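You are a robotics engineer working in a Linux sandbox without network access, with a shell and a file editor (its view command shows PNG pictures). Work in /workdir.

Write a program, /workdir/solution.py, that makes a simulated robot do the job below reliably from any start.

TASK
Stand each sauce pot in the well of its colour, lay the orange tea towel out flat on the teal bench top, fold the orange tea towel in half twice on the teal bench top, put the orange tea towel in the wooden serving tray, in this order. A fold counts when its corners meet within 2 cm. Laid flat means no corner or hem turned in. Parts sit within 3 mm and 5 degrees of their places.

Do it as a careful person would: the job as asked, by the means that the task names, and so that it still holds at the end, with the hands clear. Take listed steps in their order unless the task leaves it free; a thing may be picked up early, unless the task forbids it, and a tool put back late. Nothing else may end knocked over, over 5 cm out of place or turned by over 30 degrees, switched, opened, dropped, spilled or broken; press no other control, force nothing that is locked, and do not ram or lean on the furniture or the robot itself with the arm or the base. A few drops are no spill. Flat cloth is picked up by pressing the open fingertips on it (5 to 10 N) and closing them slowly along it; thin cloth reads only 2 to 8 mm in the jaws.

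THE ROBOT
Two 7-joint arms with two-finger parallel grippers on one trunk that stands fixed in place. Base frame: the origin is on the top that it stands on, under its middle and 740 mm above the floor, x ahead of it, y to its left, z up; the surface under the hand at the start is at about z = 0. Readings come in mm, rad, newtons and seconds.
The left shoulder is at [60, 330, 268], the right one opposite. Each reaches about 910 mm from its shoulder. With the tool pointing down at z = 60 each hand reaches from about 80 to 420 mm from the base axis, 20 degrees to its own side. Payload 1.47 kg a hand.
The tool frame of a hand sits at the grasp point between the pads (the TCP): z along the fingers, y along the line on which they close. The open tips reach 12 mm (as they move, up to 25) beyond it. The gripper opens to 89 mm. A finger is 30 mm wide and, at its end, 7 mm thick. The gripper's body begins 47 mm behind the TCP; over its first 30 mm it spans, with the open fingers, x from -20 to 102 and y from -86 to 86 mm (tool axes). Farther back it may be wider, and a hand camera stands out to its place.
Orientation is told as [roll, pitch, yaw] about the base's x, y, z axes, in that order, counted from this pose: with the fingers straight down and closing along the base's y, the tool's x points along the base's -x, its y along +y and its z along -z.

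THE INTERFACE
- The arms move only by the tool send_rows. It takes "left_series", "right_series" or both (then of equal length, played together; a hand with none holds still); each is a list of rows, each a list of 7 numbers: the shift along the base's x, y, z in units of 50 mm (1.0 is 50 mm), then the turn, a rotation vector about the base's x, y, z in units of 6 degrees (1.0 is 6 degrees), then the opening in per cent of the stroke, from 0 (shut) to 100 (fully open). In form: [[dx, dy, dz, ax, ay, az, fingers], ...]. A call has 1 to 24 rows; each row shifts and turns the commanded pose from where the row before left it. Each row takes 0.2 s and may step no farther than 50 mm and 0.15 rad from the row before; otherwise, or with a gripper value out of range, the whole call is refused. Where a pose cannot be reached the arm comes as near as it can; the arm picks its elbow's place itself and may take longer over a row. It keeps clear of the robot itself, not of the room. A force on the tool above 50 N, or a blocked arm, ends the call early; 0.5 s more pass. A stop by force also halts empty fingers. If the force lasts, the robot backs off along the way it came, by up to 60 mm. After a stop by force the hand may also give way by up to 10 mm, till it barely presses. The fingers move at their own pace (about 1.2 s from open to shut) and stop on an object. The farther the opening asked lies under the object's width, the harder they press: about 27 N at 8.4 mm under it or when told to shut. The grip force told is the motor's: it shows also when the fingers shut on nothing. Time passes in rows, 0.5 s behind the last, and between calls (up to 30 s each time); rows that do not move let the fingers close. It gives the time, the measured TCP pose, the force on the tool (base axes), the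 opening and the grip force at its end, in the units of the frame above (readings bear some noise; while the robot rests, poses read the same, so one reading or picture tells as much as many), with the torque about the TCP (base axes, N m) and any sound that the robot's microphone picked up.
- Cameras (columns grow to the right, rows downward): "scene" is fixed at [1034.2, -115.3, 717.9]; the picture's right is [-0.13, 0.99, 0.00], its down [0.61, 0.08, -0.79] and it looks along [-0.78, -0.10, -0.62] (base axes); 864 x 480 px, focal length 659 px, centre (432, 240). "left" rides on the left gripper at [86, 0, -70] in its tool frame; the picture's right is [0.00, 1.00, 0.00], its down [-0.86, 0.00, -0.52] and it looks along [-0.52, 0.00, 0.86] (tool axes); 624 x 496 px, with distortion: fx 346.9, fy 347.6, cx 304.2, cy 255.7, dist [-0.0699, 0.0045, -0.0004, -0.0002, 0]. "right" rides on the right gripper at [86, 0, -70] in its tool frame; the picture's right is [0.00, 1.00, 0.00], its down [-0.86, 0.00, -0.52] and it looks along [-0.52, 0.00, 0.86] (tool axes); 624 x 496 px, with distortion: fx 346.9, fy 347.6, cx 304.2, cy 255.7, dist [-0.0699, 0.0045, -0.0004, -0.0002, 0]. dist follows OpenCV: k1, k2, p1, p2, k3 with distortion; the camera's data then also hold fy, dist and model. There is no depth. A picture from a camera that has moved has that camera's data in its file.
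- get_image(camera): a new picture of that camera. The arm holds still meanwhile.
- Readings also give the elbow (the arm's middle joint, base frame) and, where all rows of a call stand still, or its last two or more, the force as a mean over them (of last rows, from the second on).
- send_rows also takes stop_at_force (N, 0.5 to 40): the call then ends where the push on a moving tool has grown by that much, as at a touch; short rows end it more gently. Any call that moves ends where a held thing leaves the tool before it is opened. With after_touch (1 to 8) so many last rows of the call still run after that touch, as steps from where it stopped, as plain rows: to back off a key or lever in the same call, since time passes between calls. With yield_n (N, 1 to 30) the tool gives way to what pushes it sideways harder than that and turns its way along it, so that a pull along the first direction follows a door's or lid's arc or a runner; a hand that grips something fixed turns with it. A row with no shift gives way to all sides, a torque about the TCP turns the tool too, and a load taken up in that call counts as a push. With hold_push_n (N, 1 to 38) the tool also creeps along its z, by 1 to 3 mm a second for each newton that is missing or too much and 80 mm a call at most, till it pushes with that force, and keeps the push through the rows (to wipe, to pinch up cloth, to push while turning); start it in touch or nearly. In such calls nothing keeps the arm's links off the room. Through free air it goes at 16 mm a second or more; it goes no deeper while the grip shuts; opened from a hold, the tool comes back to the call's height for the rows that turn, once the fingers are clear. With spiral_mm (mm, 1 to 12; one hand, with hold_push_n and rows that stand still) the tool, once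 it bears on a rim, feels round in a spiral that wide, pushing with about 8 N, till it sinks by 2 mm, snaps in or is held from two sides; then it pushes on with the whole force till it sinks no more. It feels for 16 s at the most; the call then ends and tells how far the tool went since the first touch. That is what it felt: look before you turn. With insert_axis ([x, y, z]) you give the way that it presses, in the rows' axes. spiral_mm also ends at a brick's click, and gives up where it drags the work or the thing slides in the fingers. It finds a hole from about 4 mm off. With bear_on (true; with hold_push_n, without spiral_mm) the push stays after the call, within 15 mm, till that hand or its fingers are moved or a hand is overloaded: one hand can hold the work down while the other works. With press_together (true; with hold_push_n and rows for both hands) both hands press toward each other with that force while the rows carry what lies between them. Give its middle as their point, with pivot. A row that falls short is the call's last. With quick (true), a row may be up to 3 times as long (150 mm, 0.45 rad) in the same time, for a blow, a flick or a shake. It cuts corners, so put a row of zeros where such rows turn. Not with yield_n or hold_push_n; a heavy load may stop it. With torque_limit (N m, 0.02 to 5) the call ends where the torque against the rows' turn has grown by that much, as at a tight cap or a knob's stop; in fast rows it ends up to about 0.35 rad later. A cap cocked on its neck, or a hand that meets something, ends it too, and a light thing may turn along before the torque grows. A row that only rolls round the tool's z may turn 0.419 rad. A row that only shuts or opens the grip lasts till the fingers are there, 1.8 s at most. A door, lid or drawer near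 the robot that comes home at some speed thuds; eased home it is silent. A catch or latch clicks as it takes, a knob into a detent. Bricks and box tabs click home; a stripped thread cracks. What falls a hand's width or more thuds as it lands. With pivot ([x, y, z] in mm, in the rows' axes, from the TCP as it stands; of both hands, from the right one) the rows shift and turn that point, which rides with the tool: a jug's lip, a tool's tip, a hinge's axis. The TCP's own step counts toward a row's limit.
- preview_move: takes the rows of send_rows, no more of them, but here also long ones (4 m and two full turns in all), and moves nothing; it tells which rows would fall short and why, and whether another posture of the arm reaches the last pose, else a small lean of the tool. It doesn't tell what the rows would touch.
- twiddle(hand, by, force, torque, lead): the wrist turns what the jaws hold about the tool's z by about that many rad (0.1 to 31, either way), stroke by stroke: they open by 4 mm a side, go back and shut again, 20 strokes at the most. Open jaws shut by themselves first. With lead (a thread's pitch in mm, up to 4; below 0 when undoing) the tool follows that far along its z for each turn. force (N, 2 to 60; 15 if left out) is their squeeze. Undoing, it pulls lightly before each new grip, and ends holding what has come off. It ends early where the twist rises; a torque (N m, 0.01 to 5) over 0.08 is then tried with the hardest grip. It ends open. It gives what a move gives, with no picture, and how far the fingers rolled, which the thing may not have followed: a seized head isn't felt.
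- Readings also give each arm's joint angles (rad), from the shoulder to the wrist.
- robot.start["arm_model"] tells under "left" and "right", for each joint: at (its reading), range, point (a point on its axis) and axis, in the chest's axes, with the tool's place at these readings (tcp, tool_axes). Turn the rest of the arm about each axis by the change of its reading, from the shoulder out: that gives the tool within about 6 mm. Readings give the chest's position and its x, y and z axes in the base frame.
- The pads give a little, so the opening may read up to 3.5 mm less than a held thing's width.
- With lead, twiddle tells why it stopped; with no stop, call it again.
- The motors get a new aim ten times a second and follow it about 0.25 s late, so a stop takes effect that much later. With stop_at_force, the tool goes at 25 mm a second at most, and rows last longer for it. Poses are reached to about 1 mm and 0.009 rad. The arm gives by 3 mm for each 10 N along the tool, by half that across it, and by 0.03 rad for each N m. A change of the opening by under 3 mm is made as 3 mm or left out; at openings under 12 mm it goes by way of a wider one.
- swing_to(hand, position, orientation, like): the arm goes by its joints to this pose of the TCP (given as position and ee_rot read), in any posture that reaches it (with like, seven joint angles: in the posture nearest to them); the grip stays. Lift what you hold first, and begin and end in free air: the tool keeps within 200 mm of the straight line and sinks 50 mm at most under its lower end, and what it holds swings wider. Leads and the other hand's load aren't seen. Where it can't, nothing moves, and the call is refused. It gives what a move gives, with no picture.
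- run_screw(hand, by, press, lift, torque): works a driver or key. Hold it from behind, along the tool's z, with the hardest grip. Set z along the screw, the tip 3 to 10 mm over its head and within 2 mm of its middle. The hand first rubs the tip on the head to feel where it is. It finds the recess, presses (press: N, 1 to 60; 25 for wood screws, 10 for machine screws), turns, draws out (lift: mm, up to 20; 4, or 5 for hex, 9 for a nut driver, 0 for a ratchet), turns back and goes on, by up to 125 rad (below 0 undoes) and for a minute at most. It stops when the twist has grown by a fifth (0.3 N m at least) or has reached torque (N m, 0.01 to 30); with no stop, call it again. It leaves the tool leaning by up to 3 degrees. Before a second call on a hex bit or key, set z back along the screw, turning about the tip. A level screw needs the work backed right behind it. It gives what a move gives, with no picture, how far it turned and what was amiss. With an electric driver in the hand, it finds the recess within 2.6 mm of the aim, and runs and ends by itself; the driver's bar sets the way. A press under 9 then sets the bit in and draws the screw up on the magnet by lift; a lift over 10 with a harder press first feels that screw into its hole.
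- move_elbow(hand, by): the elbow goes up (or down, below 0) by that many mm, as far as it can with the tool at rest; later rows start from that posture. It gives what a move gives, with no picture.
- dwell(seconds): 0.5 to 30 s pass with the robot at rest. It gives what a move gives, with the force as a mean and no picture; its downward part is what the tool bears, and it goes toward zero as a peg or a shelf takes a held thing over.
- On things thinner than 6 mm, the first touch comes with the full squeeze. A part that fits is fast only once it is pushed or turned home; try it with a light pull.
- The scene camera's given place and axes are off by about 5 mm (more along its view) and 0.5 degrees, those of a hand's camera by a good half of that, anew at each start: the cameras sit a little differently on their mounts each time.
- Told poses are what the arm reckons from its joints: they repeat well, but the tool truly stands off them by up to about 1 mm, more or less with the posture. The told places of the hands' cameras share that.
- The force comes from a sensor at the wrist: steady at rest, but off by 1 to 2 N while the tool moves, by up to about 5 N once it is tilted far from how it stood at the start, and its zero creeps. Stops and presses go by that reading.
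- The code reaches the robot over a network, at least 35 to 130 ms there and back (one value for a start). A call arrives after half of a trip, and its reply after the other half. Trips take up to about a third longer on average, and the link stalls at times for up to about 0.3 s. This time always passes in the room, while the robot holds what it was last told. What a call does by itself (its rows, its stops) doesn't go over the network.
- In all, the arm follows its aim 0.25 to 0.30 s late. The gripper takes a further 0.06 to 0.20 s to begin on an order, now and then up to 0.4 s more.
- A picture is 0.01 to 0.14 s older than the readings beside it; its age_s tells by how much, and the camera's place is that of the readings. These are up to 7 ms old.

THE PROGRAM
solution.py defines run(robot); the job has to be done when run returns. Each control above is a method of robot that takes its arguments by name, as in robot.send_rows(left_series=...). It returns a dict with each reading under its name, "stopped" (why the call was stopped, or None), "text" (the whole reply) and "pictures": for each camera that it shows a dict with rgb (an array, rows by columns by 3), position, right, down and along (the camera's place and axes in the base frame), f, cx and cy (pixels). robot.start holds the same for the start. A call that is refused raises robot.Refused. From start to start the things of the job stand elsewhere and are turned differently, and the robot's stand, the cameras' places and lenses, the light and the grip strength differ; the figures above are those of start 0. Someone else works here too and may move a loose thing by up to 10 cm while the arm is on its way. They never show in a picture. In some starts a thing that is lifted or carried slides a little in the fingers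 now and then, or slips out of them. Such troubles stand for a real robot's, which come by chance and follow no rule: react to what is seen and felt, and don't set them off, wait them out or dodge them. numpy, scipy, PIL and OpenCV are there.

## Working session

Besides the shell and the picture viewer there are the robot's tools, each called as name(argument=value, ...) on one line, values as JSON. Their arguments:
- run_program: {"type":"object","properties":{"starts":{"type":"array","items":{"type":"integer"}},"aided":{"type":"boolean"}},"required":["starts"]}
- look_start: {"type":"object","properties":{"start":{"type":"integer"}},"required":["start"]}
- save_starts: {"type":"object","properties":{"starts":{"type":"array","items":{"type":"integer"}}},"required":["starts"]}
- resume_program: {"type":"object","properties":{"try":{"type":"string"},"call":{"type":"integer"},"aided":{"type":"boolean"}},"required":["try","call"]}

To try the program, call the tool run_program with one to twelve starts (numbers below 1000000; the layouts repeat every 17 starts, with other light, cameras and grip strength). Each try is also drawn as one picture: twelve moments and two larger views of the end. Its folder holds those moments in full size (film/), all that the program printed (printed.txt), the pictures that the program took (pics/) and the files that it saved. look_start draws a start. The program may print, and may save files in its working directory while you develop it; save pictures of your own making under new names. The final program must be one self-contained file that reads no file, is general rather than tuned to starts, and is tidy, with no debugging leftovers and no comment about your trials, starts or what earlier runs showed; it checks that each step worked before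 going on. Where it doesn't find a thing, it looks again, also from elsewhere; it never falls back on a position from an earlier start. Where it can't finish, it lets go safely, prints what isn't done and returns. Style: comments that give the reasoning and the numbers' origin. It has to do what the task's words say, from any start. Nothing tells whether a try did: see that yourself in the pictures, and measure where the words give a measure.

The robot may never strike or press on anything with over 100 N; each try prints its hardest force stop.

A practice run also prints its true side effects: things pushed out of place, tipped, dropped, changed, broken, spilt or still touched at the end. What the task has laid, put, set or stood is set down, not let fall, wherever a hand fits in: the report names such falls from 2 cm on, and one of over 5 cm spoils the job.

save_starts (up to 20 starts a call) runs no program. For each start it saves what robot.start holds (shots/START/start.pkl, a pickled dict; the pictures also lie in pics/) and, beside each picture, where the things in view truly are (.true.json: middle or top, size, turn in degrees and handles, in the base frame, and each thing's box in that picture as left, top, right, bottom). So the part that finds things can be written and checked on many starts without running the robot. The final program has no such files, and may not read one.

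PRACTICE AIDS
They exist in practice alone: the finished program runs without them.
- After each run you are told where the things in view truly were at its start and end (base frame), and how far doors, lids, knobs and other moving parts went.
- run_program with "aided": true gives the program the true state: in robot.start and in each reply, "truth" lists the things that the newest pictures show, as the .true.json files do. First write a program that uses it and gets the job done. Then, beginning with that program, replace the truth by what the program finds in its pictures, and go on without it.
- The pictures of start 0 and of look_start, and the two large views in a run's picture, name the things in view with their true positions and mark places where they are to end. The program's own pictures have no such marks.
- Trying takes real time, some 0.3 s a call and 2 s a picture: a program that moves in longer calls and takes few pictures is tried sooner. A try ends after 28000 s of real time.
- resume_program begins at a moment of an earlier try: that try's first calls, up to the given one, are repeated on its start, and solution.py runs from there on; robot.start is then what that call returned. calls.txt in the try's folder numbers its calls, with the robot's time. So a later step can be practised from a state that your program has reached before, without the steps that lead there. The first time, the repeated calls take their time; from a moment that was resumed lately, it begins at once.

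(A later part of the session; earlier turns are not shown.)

```bash
cd /workdir; sed -n 790,1173p dev/p4_towel.py
```

```text
        and they share the push only within half a millimetre of roll. So the hand closes in
        steps, and each time the torque tells how to roll for a little more on the inner one."""
        here, gap, wide = self.pose(hand), self.gap[hand], self.gap[hand]
        self.send({hand: [row(here, here, gap)] * 2})
        free = self.wrench(hand)

        def stance():
            return dipped(here, at((wide - gap) / 2 * inward, 0), gap, -inward, edge_dip(gap, drop))

        last = stance()
        stopped = self.send({hand: [row(last, last, gap)] * 7}, hold_push_n=EDGE_PUSH)
        trace = []
        for attempt in range(20):
            force, torque = self.wrench(hand) - free
            moment = 1000 * torque[:2] @ left_of(inward) + tip_length(gap) * force[:2] @ inward
            excess = np.clip(moment / max(force[2], 3.0) / (gap / 2 + 3.5), -1.3, 1.3) + 0.15
            trace.append('%.0f/%.2f:%.2f(%.0f)' % (self.opening(hand), drop, excess, force[2]))
            if stopped or gap < 16:
                break
            drop = max(0.0, drop - 0.35 * excess)
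            gap -= 5.0 * (gap < wide or abs(excess) < 0.4 or attempt > 6)
            self.gap[hand], rows, last = gap, [row(last, stance(), gap)], stance()
            stopped = self.send({hand: rows + [row(last, last, gap)] * 3}, hold_push_n=EDGE_PUSH)
        LOG("  balance", " ".join(trace))
        return self.close_on([hand], -inward, [(-gap / 2, 0.0, edge_dip(gap, drop), 3)], push=EDGE_PUSH)

    def fold_plans(self, edge, far):
        """The ways to take the strip's end from `edge` over to `far` on a flat arc: the cost, the
        hand, its pose at the start and its way points. The held part stands up in the fingers,
        so they stop that much short, and 6 mm more for the cloth that the crease takes."""
        way, held = unit(far - edge), EDGE_GAP - BESIDE
        start, end = edge + held * way, far - (held + 6) * way
        radius = dist(start, end) / 2
        arc = [at(start + radius * (1 - x) * way, 10 + 0.75 * radius * z) for x, z in direction(np.arange(20.0, 181.0, 20.0))]
        for hand, turn in itertools.product(HANDS, (90, -90)):
            take = self.edge_pose(hand, edge, way, turn)
            poses = [take and self.tips_at(hand, p, take.yaw, drift=10.0) for p in arc + [at(far + 15 * way, 10)]]
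            if all(p and self.clearance(p, 44.0) > 8 for p in poses):
                strain = np.mean([np.linalg.norm(p.lean) + abs(self.twist(hand, p)) / 20 for p in poses])
                yield strain + np.linalg.norm(take.lean), hand, take, poses[:-1]

    def end_now(self, hand, end, way):
        """Where the strip's other end lies after the grip, which draws it back by up to 15 mm."""
        view, grid = self.look(hand), Grid((-35, -40), (15, 40), 1.0).xy
        teal = view.sample(view.mask["teal"], at(end + grid @ [way, left_of(way)], 2.0))
        clear = (teal[:3].max(axis=0) < 0.5) & (teal[-5:].min(axis=0) > 0.5)
        LOG("  far", "#%d" % self.pics, clear.sum(), 15 - np.median(teal[:, clear].sum(axis=0)) if clear.any() else 0, TRUE(self, "towel"))
        return end + (15 - np.median(teal[:, clear].sum(axis=0)) if clear.sum() > 20 else -6) * way

    def fold_across(self, seen):
        """Takes one end of the strip over to the other, and strokes it out there: in the middle,
        and near the corners. A grip takes both layers alike only where the lower one sticks out,
        and the first fold tends to leave it so at the aid's end."""
        plans = [(cost + 25 * (way @ self.side < 0), way, *plan) for way in (seen.axis(self.side), seen.axis(-self.side))
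                 for cost, *plan in self.fold_plans(seen.end(-way), seen.end(way))]
        if not plans:
            return False
        _, way, hand, take, poses = min(plans, key=lambda plan: plan[0])
        edge, far, held = seen.end(-way), seen.end(way), EDGE_GAP - BESIDE
        LOG("FOLD", (_, hand), edge, far, self.now["time"])
        self.stand_off(other(hand))
        if not (self.come_down({hand: take}, EDGE_GAP, seen) and self.pinch_edge(hand, way)) or self.move({hand: poses[:3]}, 25.0):
            return False
        LOG("  lifted", self.opening(hand))
        # Two layers that are neatly doubled read 4 to 5 mm, a bunch over 10. That is put back.
        if not 1.2 < self.opening(hand) < 7.5:
            self.move({hand: poses[1::-1] + [take.to(at(edge + held * way, 9 + tip_length(0.0)))]}, 25.0)
            self.release([hand], -60 * way)
            return False
        if self.move({hand: poses[3:6]}, 25.0):
            return False
        shift = self.end_now(hand, far, way) - far
        if self.move({hand: [pose.moved(at(shift, 0)) for pose in poses[6:]]}, 25.0):
            return False
        DEBUG_LOOK(self, hand)
        far, self.winding = far + shift, np.sign(left_of(way) @ AHEAD)
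        self.last_seen, self.open_end, self.length = far - LONG / 4 * way, way, LONG / 2
        self.release([hand])
        for back, aside, drop in STROKES:
            self.unroll({hand: far - back * way + aside * self.winding * left_of(way)}, way, take.yaw, drop)
            DEBUG_LOOK(self, hand)
        return True

    def packet(self, seen):
        """The folded towel's middle and the heading of its open end, as one vector."""
        out = self.open_end = seen.axis(self.open_end)
        if depth_in(self.bench, seen.end(out)) > 15:   # else its hems may be out of sight
            self.length = dist(seen.end(out), seen.end(-out))
        return np.r_[seen.end(-out) + self.length / 2 * out, heading(out)]

    def landings(self, hand, turn):
        """The ways in which this hand can lay the hanging towel in the tray, each with a cost.
        A hand that leans along the hems lets the towel hang askew, so that counts threefold."""
        for end, flip in itertools.product((0, 180), (0, 180)):
            way = direction(self.tray.yaw + end)
            poses = [self.tips_at(hand, at(self.tray.middle + run * way, FLOOR_Z + z), heading(way) + turn + flip, drift=10.0)
                     for run, z in LANDING]
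            if not all(poses):
                continue
            cost = np.mean([3 * abs(p.lean[0]) + abs(p.lean[1]) + abs(self.twist(hand, p)) / 30 for p in poses])
            for dip in range(40, -21, -10):   # leaning back over the towel bends its hems least
                last = dipped(poses[-1], at(self.tray.middle + LANDING[-1][0] * way, FLOOR_Z + LANDING[-1][1] - 4), 0.0, way, dip)
                if self.in_reach(hand, last) and self.room_in_tray(last, 8.0) > 5:
                    yield cost + flip - dip / 4, way, poses[:-1] + [last]
                    break

    def slide_track(self, start, goal):
        """Places of the folded towel from start to goal, 10 mm or 4 degrees apart, that keep it
        off the tray and on the bench; else None. It goes over the edge square and last of all."""
        def margins(place):
            frame = rectangle(place[:2], place[2], np.array([LONG, SHORT]) / 2)
            rim = np.concatenate(np.linspace(frame, np.roll(frame, 1, axis=0), 6))
            return self.room_at(at(rim, 5)), depth_in(self.bench, rim).min()

        near = goal - (OVERHANG + 15, 0, 0)
        vias = [[np.r_[(start + near)[:2] / 2 + bulge * AHEAD, part * start[2]], near]
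                for bulge in (0, 35, -35, 70) for part in (0.5, 1.0, 0.0)]
        need = np.minimum((10, -OVERHANG - 15), np.array(margins(start)) - 2)
        for via in [[]] if np.all(np.abs(goal - start) < (90, 30, 15)) else vias:
            track = [start]
            for place in via + [goal]:
                count = int(max(dist(place[:2], track[-1][:2]) / 10, abs(place[2] - track[-1][2]) / 4)) + 1
                track += list(np.linspace(track[-1], place, count + 1)[1:])
            if all(np.all(margins(place) > need) for place in track):
                return track
        return None

    def scoop_pose(self, hand, edge, turn, out, z, gap=STROKE, upper=0.0):
        """The hand leaning back over the bench's front edge as far as the arm reaches, since a
        flat pad lifts hems where a steep one crumples them. The tip of its lower pad is `out` mm
        beyond the point `edge` and at the height z, or higher to keep the other at `upper`."""
        for lean in range(48, 21, -2):
            cos, sin = direction(lean)
            place = at(edge + (out - gap / 2 * cos) * AHEAD, max(z, upper - gap * sin) - 7 * sin)
            pose = dipped(Pose(np.zeros(3), turn), place, gap, AHEAD, lean)
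            if self.in_reach(hand, pose, 634.0):
                return pose if self.clearance(pose, gap) > 8 else None
        return None

    def scoop(self, hand, edge, turn):
        """Way points that take the lower finger down past the overhanging hems, which droop by
        15 mm, well under them and up. The upper finger just clears the towel meanwhile."""
        stations = ((OVERHANG + 16, 40, 0), (OVERHANG + 16, -42, 24), (9, -42, 12), (9, -8, 0), (5, 5, 0))
        return [self.scoop_pose(hand, edge, turn, out, z, upper=upper) for out, z, upper in stations]

    def plan_carry(self, start):
        """The easiest way into the tray: the hand, the point on the bench's front edge where it
        takes the towel, its turn there, and the towel's track to that point."""
        plans = []
        for hand, turn in itertools.product(HANDS, (90, -90)):
            landing = min((cost for cost, _, _ in self.landings(hand, turn)), default=None)
            for y in start[1] + np.arange(-600.0, 601.0, 20.0) if landing is not None else ():
                edge = np.array([self.front, y])
                way = self.scoop(hand, edge, turn)
                if all(way) and depth_in(self.bench, edge - 100 * AHEAD) > 85:
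                    lacking = max(0.0, 44 - abs(way[2].lean[1]))
                    plans.append((landing + lacking ** 2 / 2 + abs(y - start[1]) / 10 + abs(self.twist(hand, way[2])) / 30, hand, edge, turn))
        for cost, hand, edge, turn in sorted(plans, key=lambda p: p[0]):
            track = self.slide_track(start, np.r_[edge + (OVERHANG - self.length / 2) * AHEAD, 0.0])
            if track:
                LOG("CARRY", start, cost, hand, edge, turn, [p.lean[1] for p in self.scoop(hand, edge, turn)], len(track), self.now["time"])
                return hand, edge, turn, track
        return None

    def slide(self, seen, track):
        """Two fingertips that press with 6 N take all four layers along the track. The hand
        that gets farthest does it."""
        plans = []
        for hand, turn, lean in itertools.product(HANDS, (90, -90), (0, -10, 10, -20, 20)):
            poses = []
            for x, y, angle in track:
                pose = Pose(np.zeros(3), angle + turn, (lean, 0))
                pose = pose.to(at((x, y) + 10 * direction(angle), 16) - tip_length(SLIDE_GAP) * pose.axes[:, 2])
                if not (self.tips_allowed(hand, pose.p) and self.clearance(pose, SLIDE_GAP) > 8
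                        and all(self.in_reach(hand, pose.moved(z * UP)) for z in (-10, 65))):
                    break
                poses.append(pose)
            if len(poses) > 1:
                ease = len(poses) - abs(lean) / 10 - max(abs(self.twist(hand, p)) for p in poses) / 100
                plans.append((ease, hand, poses))
        if not plans:
            return False
        _, hand, poses = max(plans, key=lambda p: p[0])
        LOG("  slide", hand, poses[0].yaw, poses[0].lean, len(poses), len(track))
        self.park(other(hand))
        self.gap[hand] = SLIDE_GAP
        if self.travel(hand, poses[0].moved(65 * UP)):
            self.prepare(hand, poses)
        if self.come_down({hand: poses[0]}, SLIDE_GAP, seen) and self.rub([hand], 6.0, AHEAD):
            self.send({hand: [row(a, b, SLIDE_GAP) for a, b in zip(poses, poses[1:])]}, hold_push_n=6.0)
            self.last_seen, self.open_end = track[len(poses) - 1][:2], direction(track[len(poses) - 1][2])
        self.release([hand])
        return True

    def take_hems(self, hand, edge, turn, seen):
        """Takes all four overhanging hems by their faces, which shifts no layer, and draws them
        in over the bench. Four layers read 4 to 5 mm. But so may two that are doubled over, so
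        a look must also show that nothing is left hanging over the edge."""
        way, self.gap[hand] = self.scoop(hand, edge, turn), STROKE
        gaps = np.linspace(STROKE, 0.0, 12)
        poses = [self.scoop_pose(hand, edge, turn, 5, 5, gap) for gap in gaps]
        if not (all(poses) and self.travel(hand, way[0]) and seen.still_fits(self.look(hand))):
            return False

        def work_jaws(order):   # the lower finger stays where it is
            self.gap[hand] = gaps[order][-1]
            self.send({hand: [row(a, b, gap) for a, b, gap in zip(poses[order], poses[order][1:], gaps[order][1:])]})

        self.move({hand: way[1]}, 20.0)
        if not self.move({hand: way[2]}, 6.0, stop_at_force=12.0):
            DEBUG_LOOK(self, hand)
            self.move({hand: way[3:]}, 8.0)
            DEBUG_LOOK(self, hand)
            work_jaws(slice(None))
            LOG("  hems", self.opening(hand))
            DEBUG_LOOK(self, hand)
            if self.opening(hand) > 3.6:
                self.move({hand: poses[-1].moved(at(-45 * AHEAD, 60))}, 20.0)
                view = self.look(hand)
                beyond = Grid(edge + (4, -50), edge + (14, 50), 2.0).xy
                LOG("  left", "#%d" % self.pics, view.sample(view.mask["orange"], at(beyond, -4.0)).mean(), self.opening(hand), TRUE(self, "towel"))
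                if view.sample(view.mask["orange"], at(beyond, -4.0)).mean() < 0.2:
                    return True
                self.move({hand: poses[-1]}, 20.0)
            work_jaws(slice(None, None, -1))
        self.move({hand: way[1::-1]}, 12.0)
        return False

    def lay_in_tray(self, hand, turn):
        """Peels the towel off the bench, sets its crease down at one end of the tray and its hems
        at the other. Tells whether it got there."""
        edge, yaw = self.tips(hand)[:2], self.pose(hand).yaw
        if not self.haul({hand: [(at(edge - back * AHEAD, z), yaw) for back, z in ((35, 130), (70, HANG + 45))]}, 25.0):
            return False
        DEBUG_LOOK(self)
        _, way, poses = min(self.landings(hand, turn), key=lambda landing: landing[0])
        LOG("  landing", way, [(p.p, self.twist(hand, p), p.lean) for p in poses[::5]], yaw)
        self.open_end = way
        self.load[hand] = np.array(list(itertools.product((-70, 0, 70), (0,), (60, 130, HANG + 20))), float)
        over = self.travel(hand, poses[0], 25.0) and self.has_cloth(hand)
        self.load[hand] = np.zeros((0, 3))
        DEBUG_LOOK(self)
        if over:
            self.prepare(hand, poses[1:])
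        if not over or self.move({hand: poses[1:]}, 14.0):
            return False
        DEBUG_LOOK(self, hand)
        # The upper finger opens, and the lower one is drawn out from under the hems.
        across, along = poses[-1].axes[:, 1:].T
        opened, self.gap[hand] = poses[-1].moved(-np.sign(across[:2] @ way) * 12 * across), 24.0
        self.move({hand: opened}, 3.0)
        self.move({hand: opened.moved(-35 * along)}, 8.0)
        self.release([hand])
        DEBUG_LOOK(self, hand)
        return True

    def put_in_tray(self, seen):
        """Folded, the towel cannot be pinched up: only its upper layers would come. So it is slid
        till its hems hang over the bench's edge, and taken there."""
        self.stand_pots()   # they are looked at once more, and show where the tray is now
        self.heap = []
        for _ in range(7):
            plan = self.plan_carry(self.packet(seen))
            if plan is None:
                return False
            hand, edge, turn, track = plan
            if np.any(np.abs(track[-1] - track[0]) > (3.5, 1, 5)):
                if not self.slide(seen, track):
                    return False
            elif self.take_hems(hand, edge, turn, seen):
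                return self.lay_in_tray(hand, turn)
            self.park(other(hand))
            seen = self.see_from(hand, self.last_seen, 300.0, turn, 8.0) or self.see_towel(330.0, 8.0)
            self.front = seen.bench_edge(self.front)
            LOG("  front", self.front)
            if not self.is_folded(seen, 2):
                return False
        return False

    def see_tray(self):
        """The towel's outline in the tray, or None if it is not there."""
        hand = self.nearer_hand(self.tray.middle)
        view = self.look_at(hand, at(self.tray.middle, FLOOR_Z), 340.0)
        seen = view and Outline(view, self.tray.box, None, FLOOR_Z + 8)
        LOG("  pic", "#%d" % self.pics, hand, "t", self.now["time"], seen and seen.found and (seen.share, seen.box, seen.spans.min(1), seen.spans.max(1), seen.cuts, depth_in(self.tray.box, seen.points).min()), TRUE(self, "towel"))
        return seen if seen and seen.found and seen.share > 0.04 else None

    def take_from_tray(self, seen):
        """Lifts a towel that did not land well back onto the bench: by its top layer, near the
        corner, so that it unfolds."""
        corner, axes = self.open_corner(seen)
        spot = min(seen.cells, key=lambda p: dist(p, corner + 50 * axes.sum(axis=0)) + dist(p, self.tray.middle) / 3)
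        for hand, twist in itertools.product((self.lead, self.aid), (0, 45, -45, 90, -90)):
            low = self.either_way(hand, spot, self.bearing(hand, spot) + 180 + twist, floor=FLOOR_Z + 6)
            if low is None:
                continue
            self.gap[hand] = PINCH_GAP
            self.park(other(hand))
            if not self.travel(hand, low.moved(90 * UP)):
                continue
            self.move({hand: low}, 6.0, stop_at_force=6.0)
            if self.close_on([hand]):
                self.last_seen = self.middle - 60 * self.side
                for z in (520.0, 470.0, 420.0):
                    goal = self.tips_at(hand, at(self.last_seen, z), self.bearing(hand, self.last_seen) + 180)
                    if goal and self.lift([hand], z) and self.travel(hand, goal):
                        self.go(self.shifted([hand], (80 * self.side, 200), (140 * self.side, 40)), 30.0)
                        break
            return

    def do_towel(self):
        """Each round does a step and then looks whether the towel is as that step should leave
        it, or else as it was before. If it is neither, or a step cannot be done from where
        the towel lies, the work begins again with laying it flat."""
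        steps = [Step(self.flatten, None, 480.0, 2.0), Step(self.fold_lengthwise, 0, 480.0, 2.0),
                 Step(self.fold_across, 1, 460.0, 5.0), Step(self.put_in_tray, 2, 330.0, 8.0)]
        # Where an earlier go has left no towel on the bench, the tray is looked into first.
        wanted, history = len(steps), []
        if self.heap or self.lead is None:
            self.choose_sides()
            self.stage = min(self.stage, len(steps) - 1)
            wanted = max(self.stage, 1)
        for _ in range(120):
            if wanted >= len(steps):
                seen = self.see_tray()
                DEBUG_CORNERS(self, 4, [4])
                if seen and self.is_folded(seen, 2, in_tray=True):
                    LOG("END", self.now["time"], TRUE(self, "towel"))
                    self.stage = len(steps)
                    return
                if seen:
                    self.take_from_tray(seen)
                    self.drop_all()
                self.stage, wanted, self.refolds = 0, 1, self.refolds + 1
            seen = self.see_towel(*steps[wanted][2:])
            self.stage = next((n for n in (wanted, self.stage) if n and self.is_folded(seen, steps[n].folds)), 0)
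            self.refolds += wanted == 3 and self.stage == 0
            LOG("STATE", self.stage, self.now["time"], seen.face() if self.stage else "")
            history.append(self.stage)
            DEBUG_CORNERS(self, self.stage, history)
            if self.stage and history[-4:] == [self.stage] * 4:
                self.stage, wanted = 0, 1
                self.start_afresh(seen)
            else:
                wanted = self.stage + (steps[self.stage].do(seen) or self.stage == 0)
            self.drop_all()
            DEBUG_LIMIT(self)
        raise GiveUp("the towel did not come out right")

    def do_all(self):
        self.survey()
        if not self.well_colours:
            self.calibrate()
        self.stand_pots()
        self.do_towel()
        self.stand_pots()   # a last look: the towel was carried past them

    def to_do(self):
        pots = ["the %s pot in its well" % c for c in COLOURS if not (self.well_colours and self.stands(c))]
        return pots + ["the towel " + aim for aim in AIMS[self.stage:]] or ["clearing the hands"]

    def clear_hands(self):
        for hand in filter(self.has_pot, HANDS):
            self.put_aside(hand)
        if self.lead:
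            self.drop_all()
        for hand in HANDS:
            self.park(hand)


def run(robot):
    """Up to three goes, each from a new look round, and each ending with the hands clear."""
    job = TowelJob(robot)
    for _ in range(3):
        trouble = None
        for step in (job.do_all, job.clear_hands):
            try:
                step()
            except Exception as error:   # a refusal or a picture that makes no sense must not end the run
                LOG("GIVEUP", _tb.format_exc())
                trouble = trouble or error
        if trouble is None:
            return
    print("Not done:", ", ".join(job.to_do()) + ".", "Last trouble:", trouble)
```

```bash
cd /workdir; cat dev/p0_core.py
```

```text
import itertools
from collections import namedtuple
from functools import cached_property

import cv2
import numpy as np
from scipy import ndimage, optimize, signal
from scipy.spatial.transform import Rotation

HANDS = ("left", "right")
UP = np.array([0.0, 0.0, 1.0])
TOOL_DOWN = np.diag([-1.0, 1.0, -1.0])   # tool axes at roll = pitch = yaw = 0
TEAL = np.array([0.345, 0.51, 0.51])     # the bench's colour in a neutral picture
STROKE = 89.0                            # mm between the fully open fingers


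class GiveUp(Exception):
    """A step cannot be finished; the message says what is not done."""


# ----------------------------------------------------------------- geometry

def unit(v):
    return np.asarray(v, float) / max(np.linalg.norm(v), 1e-9)


def dist(a, b):
    return float(np.linalg.norm(np.subtract(a, b)))


def heading(v):
    return float(np.degrees(np.arctan2(v[1], v[0])))


def direction(degrees):
    return np.stack([np.cos(np.radians(degrees)), np.sin(np.radians(degrees))], axis=-1)


def left_of(v):
    return np.stack([-v[..., 1], v[..., 0]], axis=-1)


def wrap(degrees):
    return (degrees + 180.0) % 360.0 - 180.0


def at(xy, z):
    """Points from their x, y (any further coordinate is dropped) and a height."""
    xy = np.asarray(xy, float)[..., :2]
    return np.concatenate([xy, np.broadcast_to(z, xy.shape[:-1])[..., None]], axis=-1)


def climb(score, start, span):
    """The best point of `score` within `span` of `start`, by ever finer grids."""
    square = np.array(list(itertools.product(range(-6, 7), repeat=2)), float)
    for step in (span / 6, span / 24, span / 96):
        places = start + step * square
        scores = score(places)
        start = places[scores.argmax()]
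    return start, float(scores.max())


class Pose:
    """A tool pose: the TCP, the yaw and the lean, in degrees. The camera sits on the
    side opposite to direction(yaw) and looks that way. The lean tells how far the
    fingers point away from straight down: toward direction(yaw), and to its left."""

    def __init__(self, p, yaw, lean=(0.0, 0.0)):
        self.p, self.yaw, self.lean = np.array(p, float), float(yaw), np.array(lean, float)

    @classmethod
    def leaning(cls, p, yaw, level):
        """The same, with the lean given as a vector in the base's x and y."""
        return cls(p, yaw, (np.dot(level, direction(yaw)), np.dot(level, direction(yaw + 90))))

    @classmethod
    def of(cls, p, axes):
        level = np.degrees(np.arccos(np.clip(-axes[2, 2], -1, 1))) * unit(axes[:2, 2])
        upright = (cls(p, 0.0, level).axes @ TOOL_DOWN).T @ axes
        return cls.leaning(p, heading(-upright[:2, 0]), level)

    @property
    def axes(self):
        tilt = Rotation.from_rotvec([self.lean[1], -self.lean[0], 0.0], degrees=True)
        return (Rotation.from_euler("z", self.yaw, degrees=True) * tilt).as_matrix() @ TOOL_DOWN

    def moved(self, shift):
        return Pose(self.p + shift, self.yaw, self.lean)

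    def to(self, p):
        return Pose(p, self.yaw, self.lean)

    def toward(self, other, s):
        return Pose(self.p + s * (other.p - self.p), self.yaw + s * (other.yaw - self.yaw),
                    self.lean + s * (other.lean - self.lean))


class View:
    """One picture with its camera model."""

    def __init__(self, picture, mount=np.zeros(6)):
        self.picture = picture
        self.rgb = np.ascontiguousarray(picture["rgb"])
        told = np.array([picture[k] for k in ("right", "down", "along")], float).T
        # `mount` is how far the camera truly sits off its told place, in its own axes.
        self.origin = np.array(picture["position"], float) + told @ mount[:3]
        self.axes = told @ Rotation.from_rotvec(mount[3:], degrees=True).as_matrix()
        self.K = np.array([[picture["f"], 0, picture["cx"]],
                           [0, picture.get("fy", picture["f"]), picture["cy"]], [0, 0, 1.0]])
        self.lens = np.array(picture.get("dist", np.zeros(5)), float)

    def project(self, points):
        """Pixels of base-frame points; far outside the picture for those not in front."""
        points = np.asarray(points, float)
        c = (points.reshape(-1, 3) - self.origin) @ self.axes
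        x, y = (c[:, :2] / np.maximum(c[:, 2:], 1e-3)).T
        r2 = np.minimum(x * x + y * y, 3.0)   # the lens polynomial holds only in the picture
        k1, k2, p1, p2, k3 = self.lens[:5]
        radial = 1 + r2 * (k1 + r2 * (k2 + r2 * k3))
        u = x * radial + 2 * p1 * x * y + p2 * (r2 + 2 * x * x)
        v = y * radial + 2 * p2 * x * y + p1 * (r2 + 2 * y * y)
        pixels = np.c_[u, v] * self.K[[0, 1], [0, 1]] + self.K[:2, 2]
        pixels[c[:, 2] < 1] = -1e4
        return np.clip(pixels, -1e4, 1e4).reshape(points.shape[:-1] + (2,))

    def rays(self, pixels):
        flat = cv2.undistortPoints(np.asarray(pixels, float).reshape(-1, 1, 2), self.K, self.lens)
        rays = np.c_[flat.reshape(-1, 2), np.ones(len(flat))] @ self.axes.T
        return rays / np.linalg.norm(rays, axis=1, keepdims=True)

    def on_level(self, pixels, z):
        """x, y where the pixels' rays meet the level plane at height z."""
        rays = self.rays(pixels)
        reach = (z - self.origin[2]) / np.minimum(rays[:, 2:], -1e-3)
        return (self.origin + rays * reach)[:, :2].reshape(np.shape(pixels))

    def sample(self, image, points):
        """The image's values at base-frame points; 0 outside the picture."""
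        pixels = self.project(points).astype(np.float32)
        count = pixels.size // 2
        block = np.resize(pixels, (count // 1024 + 1, 1024, 2))   # remap limits a side's length
        values = cv2.remap(np.asarray(image, np.float32), block, None, cv2.INTER_LINEAR)
        return values.reshape(block.size // 2, -1)[:count].reshape(pixels.shape[:-1] + image.shape[2:])

    @cached_property
    def colour(self):
        """The picture, smoothed and scaled so that the bench has its usual teal:
        that takes out each camera's brightness and colour cast."""
        rgb = cv2.GaussianBlur(self.rgb.astype(np.float32) / 255.0, (0, 0), 0.7)
        h, s, v = cv2.split(cv2.cvtColor(rgb, cv2.COLOR_RGB2HSV))
        bench = (h > 140) & (h < 220) & (s > 0.15) & (v > 0.25)
        if bench.mean() < 0.02:
            return rgb
        return rgb * (TEAL / np.median(rgb[bench], axis=0)).astype(np.float32)

    @cached_property
    def pale(self):
        """Blue over green: mango 0.4, towel 0.53, wood 0.72, the towel's stripes 0.87.
        Unlike the hue, that also holds where a bright picture's red is cut off."""
        return self.colour[..., 2] / np.maximum(self.colour[..., 1], 0.02)

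    @cached_property
    def mask(self):
        """Pixels by material. Each limit lies between the hues of the balanced
        materials: chilli 5, towel 24, wood 33, mango 44, mint 109, bench 180."""
        h, s, v = cv2.split(cv2.cvtColor(self.colour, cv2.COLOR_RGB2HSV))
        dark = (s < 0.2) & (v < 0.36)
        return {"teal": (h > 150) & (h < 210) & (s > 0.14) & (v > 0.16),
                "red": ((h < 13) | (h > 345)) & (s > 0.42) & (v > 0.2),
                "yellow": (h > 38) & (h < 66) & (s > 0.46) & (v > 0.3),
                "green": (h > 90) & (h < 135) & (s > 0.28) & (v > 0.18),
                "white": (s < 0.13) & (v > 0.48),
                "wood": (h > 27) & (h < 38) & (s > 0.33) & (s < 0.56) & (v > 0.2),
                "orange": (h > 13) & (v > 0.2) & ((h < 29) & (s > 0.5) | (h < 41) & (np.abs(self.pale - 0.55) < 0.08)),
                "cloth": (self.colour[..., 0] > self.colour[..., 1] - 0.04) & (v > 0.25) & ~dark,
                "dark": dark}


# ------------------------------------------------------------------- motion

def row(a, b, gap):
    """The row from one pose to another, in the interface's units."""
    turn = Rotation.from_matrix(b.axes @ a.axes.T).as_rotvec(degrees=True)
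    return np.r_[(b.p - a.p) / 50.0, turn / 6.0, np.clip(100.0 * gap / STROKE, 0.0, 100.0)].round(6).tolist()


class Chain:
    """One arm's joints, from arm_model. The robot follows rows with the least turn of
    its joints, so that the elbow drifts aside; the same rule here foretells where to."""

    def __init__(self, model, chest):
        self.points, self.axes = chest + model["point"], np.array(model["axis"])
        self.zero, self.range = np.array(model["at"]), np.array(model["range"])
        self.tcp, self.tool = chest + model["tcp"], np.array(model["tool_axes"]).T

    def state(self, joints):
        """A point on each joint's axis, these axes, the TCP and the tool's axes."""
        turn, shift, points, axes = np.eye(3), np.zeros(3), [], []
        for point, axis, angle in zip(self.points, self.axes, joints - self.zero):
            points.append(turn @ point + shift)
            axes.append(turn @ axis)
            step = cv2.Rodrigues(axis * angle)[0]
            turn, shift = turn @ step, shift + turn @ (point - step @ point)
        return np.array(points), np.array(axes), turn @ self.tcp + shift, turn @ self.tool

    def solve(self, joints, p, tool):
        """The nearest joints for a tool pose close by, and the way in which they can
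        turn without moving the tool. 300 mm count as much as a radian."""
        for _ in range(2):
            points, axes, tcp, now = self.state(joints)
            rates = np.c_[np.cross(axes, tcp - points) / 300, axes].T
            error = np.r_[(p - tcp) / 300, cv2.Rodrigues(tool @ now.T)[0][:, 0]]
            joints = joints + rates.T @ np.linalg.solve(rates @ rates.T + 1e-4 * np.eye(6), error)
        return joints, np.linalg.svd(rates)[2][6]

    def follow(self, joints, poses):
        track = [joints]
        for pose in poses:
            track.append(self.solve(track[-1], pose.p, pose.axes)[0])
        return np.array(track)

    def rear(self, joints):
        points, axes = self.state(joints)[:2]
        return elbow_rear(points[3, 0], axes[3, 0])

    def swivels(self, joints, stray):
        """Other postures with the same tool pose, as far as a swing by the joints takes
        the tool no more than `stray` mm off its place and keeps the elbow off the fence."""
        held, back = self.state(joints)[2:], min(REAR_NEVER + 15, self.rear(joints) - 2)
        for sign in (1, -1):
            there, free = self.solve(joints, *held)
            way = sign * free
            for _ in range(6):
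                there, free = self.solve(there + 0.25 * way, *held)
                way = free * np.sign(free @ way)
                if dist(self.state((joints + there) / 2)[2], held[0]) > stray or self.rear(there) < back:
                    break
                yield there


class Arms:
    """Both arms: keeps the latest readings and turns way points into rows."""

    def __init__(self, robot):
        self.robot, self.now = robot, robot.start
        model = robot.start["arm_model"]
        chest = np.array(robot.start["chest position"], float)
        self.chain = {h: Chain(model[h], chest) for h in HANDS}
        self.shoulder = {h: self.chain[h].points[0] for h in HANDS}
        # The two arms count their joints about the upright in opposite senses.
        self.sense = {h: np.sign(model[h]["axis"][0][2]) for h in HANDS}
        self.gap = {h: float(robot.start[h + "_opening"]) for h in HANDS}
        self.mount = {camera: np.zeros(6) for camera in HANDS + ("scene",)}

    def note(self, reply):
        self.now = {**self.now, **reply}
        return reply

    def bearing(self, hand, p):
        return heading(np.subtract(p[:2], self.shoulder[hand][:2]))

    def twist(self, hand, pose):
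        """The wrist's turn from the middle of its range, where the camera is on the
        side away from the shoulder. The joint ends at 175 degrees either way."""
        return wrap(pose.yaw - self.bearing(hand, pose.p) - 180.0)

    def unwound(self, hand, pose):
        """The pose with its yaw counted from that middle: between two such yaws the wrist
        does not cross its stop."""
        return Pose(pose.p, self.bearing(hand, pose.p) + 180.0 + self.twist(hand, pose), pose.lean)

    def pose(self, hand):
        """The measured pose, its yaw counted on through the wrist joint's turn."""
        axes = Rotation.from_euler("xyz", self.now[hand + "_ee_rot"]).as_matrix() @ TOOL_DOWN
        pose = Pose.of(self.now[hand + "_position"], axes)
        joint = -self.sense[hand] * np.degrees(self.joints(hand)[6])
        near = self.bearing(hand, pose.p) + 180.0 + joint
        pose.yaw = near + wrap(pose.yaw - near)
        return pose

    def joints(self, hand):
        return np.array(self.now[hand + "_joint angles"], float)

    def opening(self, hand):
        return float(self.now[hand + "_opening"])

    def force(self, hand):
        return np.array(self.now[hand + "_contact_force"], float)

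    def wrench(self, hand):
        return np.array([self.now[hand + "_contact_force"], self.now[hand + "_torque"]], float)

    def rows(self, paths, step, row_turn=0.14):
        """Rows through the way points, the hands keeping in time with each other; the
        interface allows 50 mm and 0.15 rad a row."""
        paths = {h: [p] if isinstance(p, Pose) else list(p) for h, p in paths.items()}
        here = {h: self.pose(h) for h in paths}
        series = {h: [] for h in paths}
        for k in range(max(map(len, paths.values()), default=0)):
            there, count = {}, 1
            for h, path in paths.items():
                goal = there[h] = self.unwound(h, path[min(k, len(path) - 1)])
                turn = np.radians(np.hypot(goal.yaw - here[h].yaw, dist(goal.lean, here[h].lean)))
                count = max(count, int(np.ceil(dist(goal.p, here[h].p) / step)),
                            int(np.ceil(turn / row_turn)))
            for h in paths:
                way = [here[h].toward(there[h], s) for s in np.linspace(0, 1, count + 1)]
                series[h] += [row(a, b, self.gap[h]) for a, b in zip(way, way[1:])]
            here = there
        return series

    def send(self, series, **options):
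        """Plays rows, 24 to a call; returns why they were stopped, or None."""
        for k in range(0, max(map(len, series.values()), default=0), 24):
            part = {h + "_series": rows[k:k + 24] for h, rows in series.items()}
            stopped = self.note(self.robot.send_rows(**part, **options))["stopped"]
            if stopped:
                return stopped
        return None

    def move(self, paths, step=48.0, **options):
        return self.send(self.rows(paths, step), **options)

    def reaches(self, paths):
        """Asks the robot whether it could follow these way points from where it is."""
        series = self.rows(paths, step=400.0, row_turn=1.5)
        try:
            reply = self.robot.preview_move(**{h + "_series": r for h, r in series.items()})
        except self.robot.Refused:
            return False
        return "short" not in reply["text"]

    def off(self, hand, goal):
        """How far the hand is from a pose, in mm; a degree counts as a millimetre."""
        here = self.pose(hand)
        turn = Rotation.from_matrix(goal.axes @ here.axes.T).magnitude()
        return dist(here.p, goal.p) + float(np.degrees(turn))

    def settle(self, hand, goal):
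        """A move ends up to 1 mm off its aim; a short step takes most of that out."""
        for _ in range(2):
            if self.off(hand, goal) > 0.6:
                self.move({hand: goal})

    def grip(self, gaps):
        self.gap.update(gaps)
        return self.send({h: [row(self.pose(h), self.pose(h), gap)] for h, gap in gaps.items()})

    def look(self, camera):
        reply = self.note(self.robot.get_image(camera=camera))
        return View(reply["pictures"][camera], self.mount[camera])

    def swing(self, hand, pose, like=None):
        """Goes by the joints, by default to a plain posture: elbow up, wrist near its
        middle. Tells whether the robot did so."""
        if like is None:
            turn = self.sense[hand] * np.radians([self.bearing(hand, pose.p), -self.twist(hand, pose)])
            like = [turn[0], -0.2, 0.0, 1.9, 0.0, 1.4, turn[1]]
        angles = Rotation.from_matrix(pose.axes @ TOOL_DOWN.T).as_euler("xyz")
        try:
            reply = self.robot.swing_to(hand=hand, position=pose.p.tolist(),
                                        orientation=angles.tolist(), like=[float(a) for a in like])
        except self.robot.Refused:
            return False
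        return not self.note(reply)["stopped"]
```

```bash
cd /workdir; cat dev/p1t_see.py; cat dev/h4.py
```

```text
# --------------------------------------------------------- finding the towel

# Measured in pictures of the towel lying flat: its sides, and how far inside a long and
# a short hem a pale stripe runs.
LONG, SHORT = 400.0, 280.0
STRIPE_IN, STRIPE_PITCH = (19.5, 39.0), 39.0

# The sides point away from the corner; the cloth lies anticlockwise from the first.
Corner = namedtuple("Corner", "place sides angle crooked")
Hem = namedtuple("Hem", "marks first last score")   # the axes there: along it, and inward
Tip = namedtuple("Tip", "place spot plain corner")   # where to pinch it; in plain view; a true corner


def disc(radius):
    return cv2.getStructuringElement(cv2.MORPH_ELLIPSE, (2 * radius + 1,) * 2)


def line_through(points):
    """A point on the best line, and its direction from the first point to the last."""
    way = np.linalg.svd(points - points.mean(axis=0))[2][0]
    return points.mean(axis=0), way * np.sign(way @ (points[-1] - points[0]))


def crossing(p, a, q, b):
    return p + a * np.linalg.lstsq(np.c_[a, -b], q - p, rcond=None)[0][0]


def find_heap(views, bench, tray):
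    """The crumpled towel as two posts to keep off, a wide low and a narrow high one."""
    grid = Grid(bench.min(axis=0), bench.max(axis=0), 4.0)
    orange = (grid.share(views, "orange", 25.0) > 0.3) & (depth_in(tray.footprint, grid.xy) < -10)
    points = outline(ndimage.binary_opening(ndimage.binary_closing(orange, iterations=3), iterations=2))
    if len(points) < 40:
        return []
    middle, radius = cv2.minEnclosingCircle(grid.place(points[:, ::-1]).astype(np.float32))
    return [(*middle, 0.9 * radius, 0, 40), (*middle, 0.5 * radius, 0, 90)]


class Outline:
    """The towel's outline on the level z, within the polygon `region`, from one picture:
    a point every 2 mm, anticlockwise. `free` tells where bare bench shows just outside
    it, so that it is the cloth's edge there and not that of something hiding the cloth.
    Wood is close to the towel's colour: all that `tray` hides is left out, and without a
    tray to leave out, the towel is taken to lie on wood: it is then the hull of its orange."""

    def __init__(self, view, region, tray, z=2.0):
        self.view, self.region, self.z = view, region, z
        grid = Grid(region.min(axis=0), region.max(axis=0), 1.5)
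        allowed = depth_in(region, grid.xy) > 0
        if tray is not None:
            foot, eye = tray.footprint, view.origin
            tops = eye[:2] + (foot - eye[:2]) * (eye[2] - z) / (eye[2] - WALL_Z)
            allowed &= depth_in(cv2.convexHull(np.r_[foot, tops].astype(np.float32))[:, 0], grid.xy) < -6
        orange, cloth = (((view.sample(view.mask[m], at(grid.xy, z)) > 0.5) & allowed).astype(np.uint8)
                         for m in ("orange", "cloth"))
        orange = cv2.morphologyEx(orange, cv2.MORPH_OPEN, np.ones((2, 2), np.uint8)) & orange
        mask = cv2.morphologyEx(orange, cv2.MORPH_CLOSE, disc(6))
        if tray is not None:
            # The pale stripes count only beside orange: the arms have nearly their colour.
            cloth &= depth_in(region, grid.xy) > 10   # and so has the floor
            mask = cv2.morphologyEx(mask | cloth & cv2.dilate(orange, disc(9)), cv2.MORPH_CLOSE, disc(2))
        elif (squares := cv2.findNonZero(cv2.morphologyEx(orange, cv2.MORPH_OPEN, disc(2)))) is not None:
            mask = cv2.fillConvexPoly(np.zeros_like(mask), cv2.convexHull(squares), 1)
        border = outline(cv2.morphologyEx(mask, cv2.MORPH_OPEN, disc(2)))
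        self.found = len(border) > 60
        if not self.found:
            return
        self.cells = grid.xy[cv2.fillPoly(np.zeros_like(mask), [border], 1) > 0]
        self.share = len(self.cells) * grid.cell ** 2 / (LONG * SHORT)   # of the flat towel's area
        self.middle = self.cells.mean(axis=0)
        points = ndimage.gaussian_filter1d(grid.place(border[:, ::-1]), 1.0, axis=0, mode="wrap")
        if cv2.contourArea(points.astype(np.float32), oriented=True) < 0:
            points = points[::-1]
        run = np.cumsum(np.linalg.norm(points - np.roll(points, 1, axis=0), axis=1))
        even = np.arange(0.0, run[-1], 2.0)
        points = np.stack([np.interp(even, run, c, period=run[-1]) for c in points.T], axis=1)
        along = np.roll(points, -2, axis=0) - np.roll(points, 2, axis=0)
        self.outward = -left_of(along) / np.maximum(np.linalg.norm(along, axis=1, keepdims=True), 1e-6)
        self.points = points + grid.cell / 2 * self.outward   # the border ran through the cells' middles
        teal = view.sample(view.mask["teal"], at(self.points + 6 * self.outward, z))
        self.free = ndimage.uniform_filter1d(teal, 7, mode="wrap") > 0.35

    def nearest(self, place):
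        return int(np.linalg.norm(self.points - place, axis=1).argmin())

    def depth(self, place):
        """How far a place lies inside the outline; below 0 outside."""
        return cv2.pointPolygonTest(self.points.astype(np.float32), tuple(map(float, place)), True)

    def stretch(self, i, first, last):
        """The outline from `first` to `last` mm past its point i; before it below 0."""
        return self.points[(i + np.linspace(first / 2, last / 2, 24).round().astype(int)) % len(self.points)]

    @cached_property
    def corners(self):
        """Where the outline turns outward by 35 degrees or more within 30 mm either way."""
        points, count = self.points, len(self.points)
        ahead, behind = (np.roll(points, k, axis=0) - points for k in (-15, 15))
        angles = np.degrees(np.arctan2(*behind.T[::-1]) - np.arctan2(*ahead.T[::-1])) % 360
        sharpest = ndimage.minimum_filter1d(angles, 25, mode="wrap")
        corners = []
        for i in np.nonzero((angles == sharpest) & (angles < 145))[0]:
            if self.free[(i + np.arange(-18, 19)) % count].mean() < 0.85:
                continue
            parts = self.stretch(i, 6, 52), self.stretch(i, -6, -52)
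            (p, a), (q, b) = map(line_through, parts)
            meet = crossing(p, a, q, b)
            crooked = float(np.std(parts[0] @ left_of(a)) + np.std(parts[1] @ left_of(b)))
            corners.append(Corner(meet if dist(meet, points[i]) < 12 else points[i], (a, b),
                                  (heading(b) - heading(a)) % 360, crooked))
        return corners

    @cached_property
    def box(self):
        """The tightest rectangle round it: middle, direction of the long side, size."""
        middle, size, yaw = cv2.minAreaRect(self.points.astype(np.float32))
        return np.array(middle), yaw + 90 * (size[0] < size[1]), np.array(sorted(size, reverse=True))

    @cached_property
    def frame(self):
        """That rectangle's corners, anticlockwise; the first two share a long side."""
        return rectangle(*self.box)

    @cached_property
    def spans(self):
        """The cloth's length and its width, each on seven lines spread over the rectangle."""
        middle, yaw, size = self.box
        local = (self.points - middle) @ direction([yaw, yaw + 90]).T
        return np.array([[np.ptp(local[np.abs(local[:, 1 - k] - line) < 2.5, k])
                          for line in np.linspace(-1, 1, 7) * max(size[1 - k] / 2 - 25, 0)] for k in (0, 1)])

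    @cached_property
    def cuts(self):
        """How much of each corner is missing: how far the cloth stays from where its two
        sides would meet. Unlike the rectangle's corner, that holds for skewed cloth too."""
        cuts = []
        for i in map(self.nearest, self.frame):
            meet = crossing(*line_through(self.stretch(i, 35, 110)), *line_through(self.stretch(i, -35, -110)))
            cuts.append(dist(meet, self.points[self.nearest(meet)]))
        return np.array(cuts)

    def axis(self, toward):
        """The direction of its length that points more or less that way."""
        return direction(self.box[1]) * np.copysign(1.0, direction(self.box[1]) @ toward)

    def end(self, way):
        """The middle of the side of its rectangle that faces `way`, on the cloth's edge."""
        middle = self.box[0]
        near = np.abs((self.points - middle) @ left_of(way)) < 15
        return middle + ((self.points[near] - middle) @ way).max() * way

    def hem_share(self, a, b, stripe_in):
        """How much of the outline from a anticlockwise to b is a true hem and not a fold,
        told by the pale stripe that runs `stripe_in` mm inside a hem."""
        i = self.nearest(a)
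        part = self.stretch(i, 20, 2 * ((self.nearest(b) - i) % len(self.points)) - 20)
        inside = part[:, None] + np.outer(stripe_in + np.array([-2.5, 0, 2.5]), left_of(unit(b - a)))
        orange = self.view.sample(self.view.mask["orange"], at(inside, self.z))
        return float((orange.min(axis=1) < 0.3).mean())

    def weave(self, origin, along, inward, turns, span, cell):
        """Fits the stripes of flat cloth in a patch beside a hem. The patch's `cell` is
        given along the hem and inward, from a corner or a stripe's end at `origin`. It may
        shift by `span` mm and turn. Returns the correlation, the origin and the turn."""
        u, v = Grid(*np.transpose(cell), 3.0).xy.reshape(-1, 2).T
        near = np.minimum(*(np.abs(x % STRIPE_PITCH - STRIPE_PITCH / 2) for x in (u + STRIPE_PITCH / 2, v)))
        stripes = (9.0 - near).clip(0, 6)   # 12 mm wide, and blurred
        stripes = unit(stripes - stripes.mean())
        shifts = Grid((-span, -span), (span + 1, span + 1), 2.0).xy.reshape(-1, 2)
        fits = []
        for turn in turns:
            axes = np.array([along, inward]) @ direction([turn, turn + 90])
            pale = self.view.sample(self.view.pale, at(origin + shifts[:, None] + np.c_[u, v] @ axes, self.z)).clip(0.5, 0.9)
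            pale -= pale.mean(axis=1, keepdims=True)
            scores = pale @ stripes / (np.linalg.norm(pale, axis=1) + 0.2)
            fits.append((float(scores.max()), origin + shifts[scores.argmax()], axes))
        return max(fits, key=lambda f: f[0])

    def face(self):
        """How well the stripes of one flat piece cover its rectangle, counted from a corner."""
        frame, cell = self.frame, [(10, side - 20) for side in self.box[2]]
        return max(self.weave(frame[k], unit(frame[k ^ 1] - frame[k]), unit(frame[3 - k] - frame[k]), (-2, 0, 2), 10, cell)[0]
                   for k in range(4))

    @cached_property
    def hems(self):
        """The long hems that start at a true corner, told from a fold's corner by the
        stripes, each followed from stripe to stripe as far as it lies flat and uncovered."""
        hems = []
        for corner in self.corners:
            a, b = corner.sides
            middle = heading(unit(a) + unit(b))
            fits = [self.weave(corner.place, *direction([middle - s, middle + s]), range(-15, 16, 5), 6, ((13, 62), (9, 50)))
                    for s in (45, -45)]
            score, origin, axes = max(fits, key=lambda f: f[0])
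            if score < 0.72 or abs(corner.angle - 90) > 30:
                continue
            marks, first = [origin, origin + STRIPE_PITCH * axes[0]], axes
            while len(marks) < 10:
                fit, place, turned = self.weave(marks[-1] + STRIPE_PITCH * axes[0], *axes, (-6, -3, 0, 3, 6), 4, ((-26, 20), (8, 38)))
                # Where the stripes run on beyond it, the line is no hem.
                if fit < 0.75 or self.weave(place, *turned, (0,), 0, ((-26, 20), (-38, -8)))[0] > 0.7:
                    break
                marks.append(place)
                axes = turned
            hems.append(Hem(np.array(marks), first, axes, score))
        return hems

    def tip(self, way, near=None):
        """The end that lies farthest along `way`, of those within 60 mm of `near` if that is
        given. It is pinched in the middle of the cloth 28 mm in. But a true corner that lies
        flat is pinched well inside its hems, which takes no other layer and kinks no edge."""
        astray = 0 if near is None else np.linalg.norm(self.points - near, axis=1) > 60
        i = (self.points @ way - 1e4 * astray).argmax()
        plain = self.free[(i + np.arange(-10, 11)) % len(self.free)].mean() > 0.6
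        for hem in self.hems:
            if dist(hem.marks[0], self.points[i]) < 18:
                return Tip(self.points[i], hem.marks[0] + (42.0, 42.0) @ hem.first, plain, True)
        ring = self.cells[np.abs(np.linalg.norm(self.cells - self.points[i], axis=1) - 28) < 6]
        return Tip(self.points[i], ring.mean(axis=0) if len(ring) else self.middle, plain, False)

    def bench_edge(self, guess):
        """The x of the bench's front edge beside the towel, or the guess if it does not show.
        The bench's side is teal too, so the camera must not have been beyond the edge."""
        grid = Grid((guess - 25, self.middle[1] - 160), (guess + 25, self.middle[1] + 160), 1.0)
        teal, orange = (self.view.sample(self.view.mask[m], at(grid.xy, 0.0)) for m in ("teal", "orange"))
        shown = self.view.sample(np.ones(self.view.rgb.shape[:2]), at(grid.xy, 0.0)).min(axis=0) > 0.9
        bare = shown & (teal[:8].min(axis=0) > 0.5) & (teal[-8:].max(axis=0) < 0.5) & (orange.max(axis=0) < 0.5)
        if bare.sum() < 40 or self.view.origin[0] > guess - 10:
            return guess
        return grid.xy[0, 0, 0] - 0.5 + float(np.median(teal[:, bare].sum(axis=0)))

    def still_fits(self, view):
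        """Whether a later picture agrees with this outline to 10 mm, as far as it shows it. Seen
        aslant, cloth that stands up to 25 mm high covers some bench beyond its outline."""
        keep = self.free & (depth_in(self.region, self.points) > 20)
        inner, outer = (self.points[keep] + d * self.outward[keep] for d in (-12, 8))
        cloth, bench = view.mask["orange"], view.mask["teal"]
        agree = view.sample(cloth, at(inner, self.z)).sum() + view.sample(bench, at(outer, 0.0)).sum()
        differ = (view.sample(bench, at(inner, self.z)).sum()
                  + np.min([view.sample(cloth, at(outer, z)) for z in (0.0, 25.0)], axis=0).sum())
        return differ < 0.15 * agree + 5
from g1 import *
AHEAD=np.array([1.,0])
def lag2(seen,out,side,cell,turns=(-2,0,2),span=14):
    out=seen.axis(out); axes=np.array([out,left_of(out)*np.sign(left_of(out)@side)]); corner=seen.box[0]+seen.box[2]@axes/2
    fit,top,_=seen.weave(corner-(8,5)@axes,*-axes,turns,span,cell)
    return (seen.end(out)-top)@out,fit
def flat_before(name,n):
    d='/workdir/runs/'+name; L=open(d+'/log.txt').read().split('\n')
    F=sorted((f for f in glob.glob(d+'/pics/*.png') if '/000_' not in f),key=lambda f:int(f.split('/')[-1].split('_')[0]))
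    mount={l.split()[2]:np.array(json.loads(re.search(r'\[.*?\]',l).group())) for l in L if l.startswith('mount')}
    best=None
    for l in L:
        if l.startswith('  pic'):
            last=l
            if int(re.search(r'#(\d+)',l).group(1))>=n: break
        if l.startswith('STATE 1'): best=last
    k=int(re.search(r'#(\d+)',best).group(1))
    return Outline(View(load(F[k-1]),mount.get(best.split()[2],np.zeros(6))),BENCH,FAR,2.)
rows=[]
for name,way,s,C0,p,C1,n in samples('074','077','081'):
    f=flat_before(name,n)
    fl=[np.mean([lag2(f,o,sd,((13,100),(9,90)))[0] for sd in (AHEAD,-AHEAD)]) for o in (-way,way)]
    st=[lag2(s,o,AHEAD,((13,100),(9,50)))[0] for o in (-way,way)]
    corner,axes,top,fit=lag(p,way,np.sign(left_of(way)@AHEAD),((13,100),(9,50)))
    l=axes@(corner-top); d=(C1[2]-C1[3])[:2]@way
    sp=max(dist(a,b) for a in C1 for b in C1); sp2=max(dist(a[:2],b[:2]) for a in C1 for b in C1)
    rows.append((sp,'%s flat %5.1f %5.1f strip %5.1f %5.1f (true %3.0f %3.0f) | lag %5.1f %5.1f corr %5.1f true %3.0f %3.0f z %2.0f d %3.0f 2D %2.0f 3D %2.0f | lack %3.0f %3.0f cut %2.0f face %.2f'%(name[:12].ljust(12),*fl,*st,(C0[3]-C0[2])[:2]@-way,(C0[0]-C0[1])[:2]@way,*l,l[0]-(fl[0]-fl[1])/2,(C1[:,:2]@way).max()-C1[3,:2]@way,C1[:,0].max()-C1[3,0],C1[3,2],d,sp2,sp,*(np.array([200,140])-p.spans.min(1)),p.cuts.max(),p.face())))
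for r in sorted(rows): print(r[1])
```

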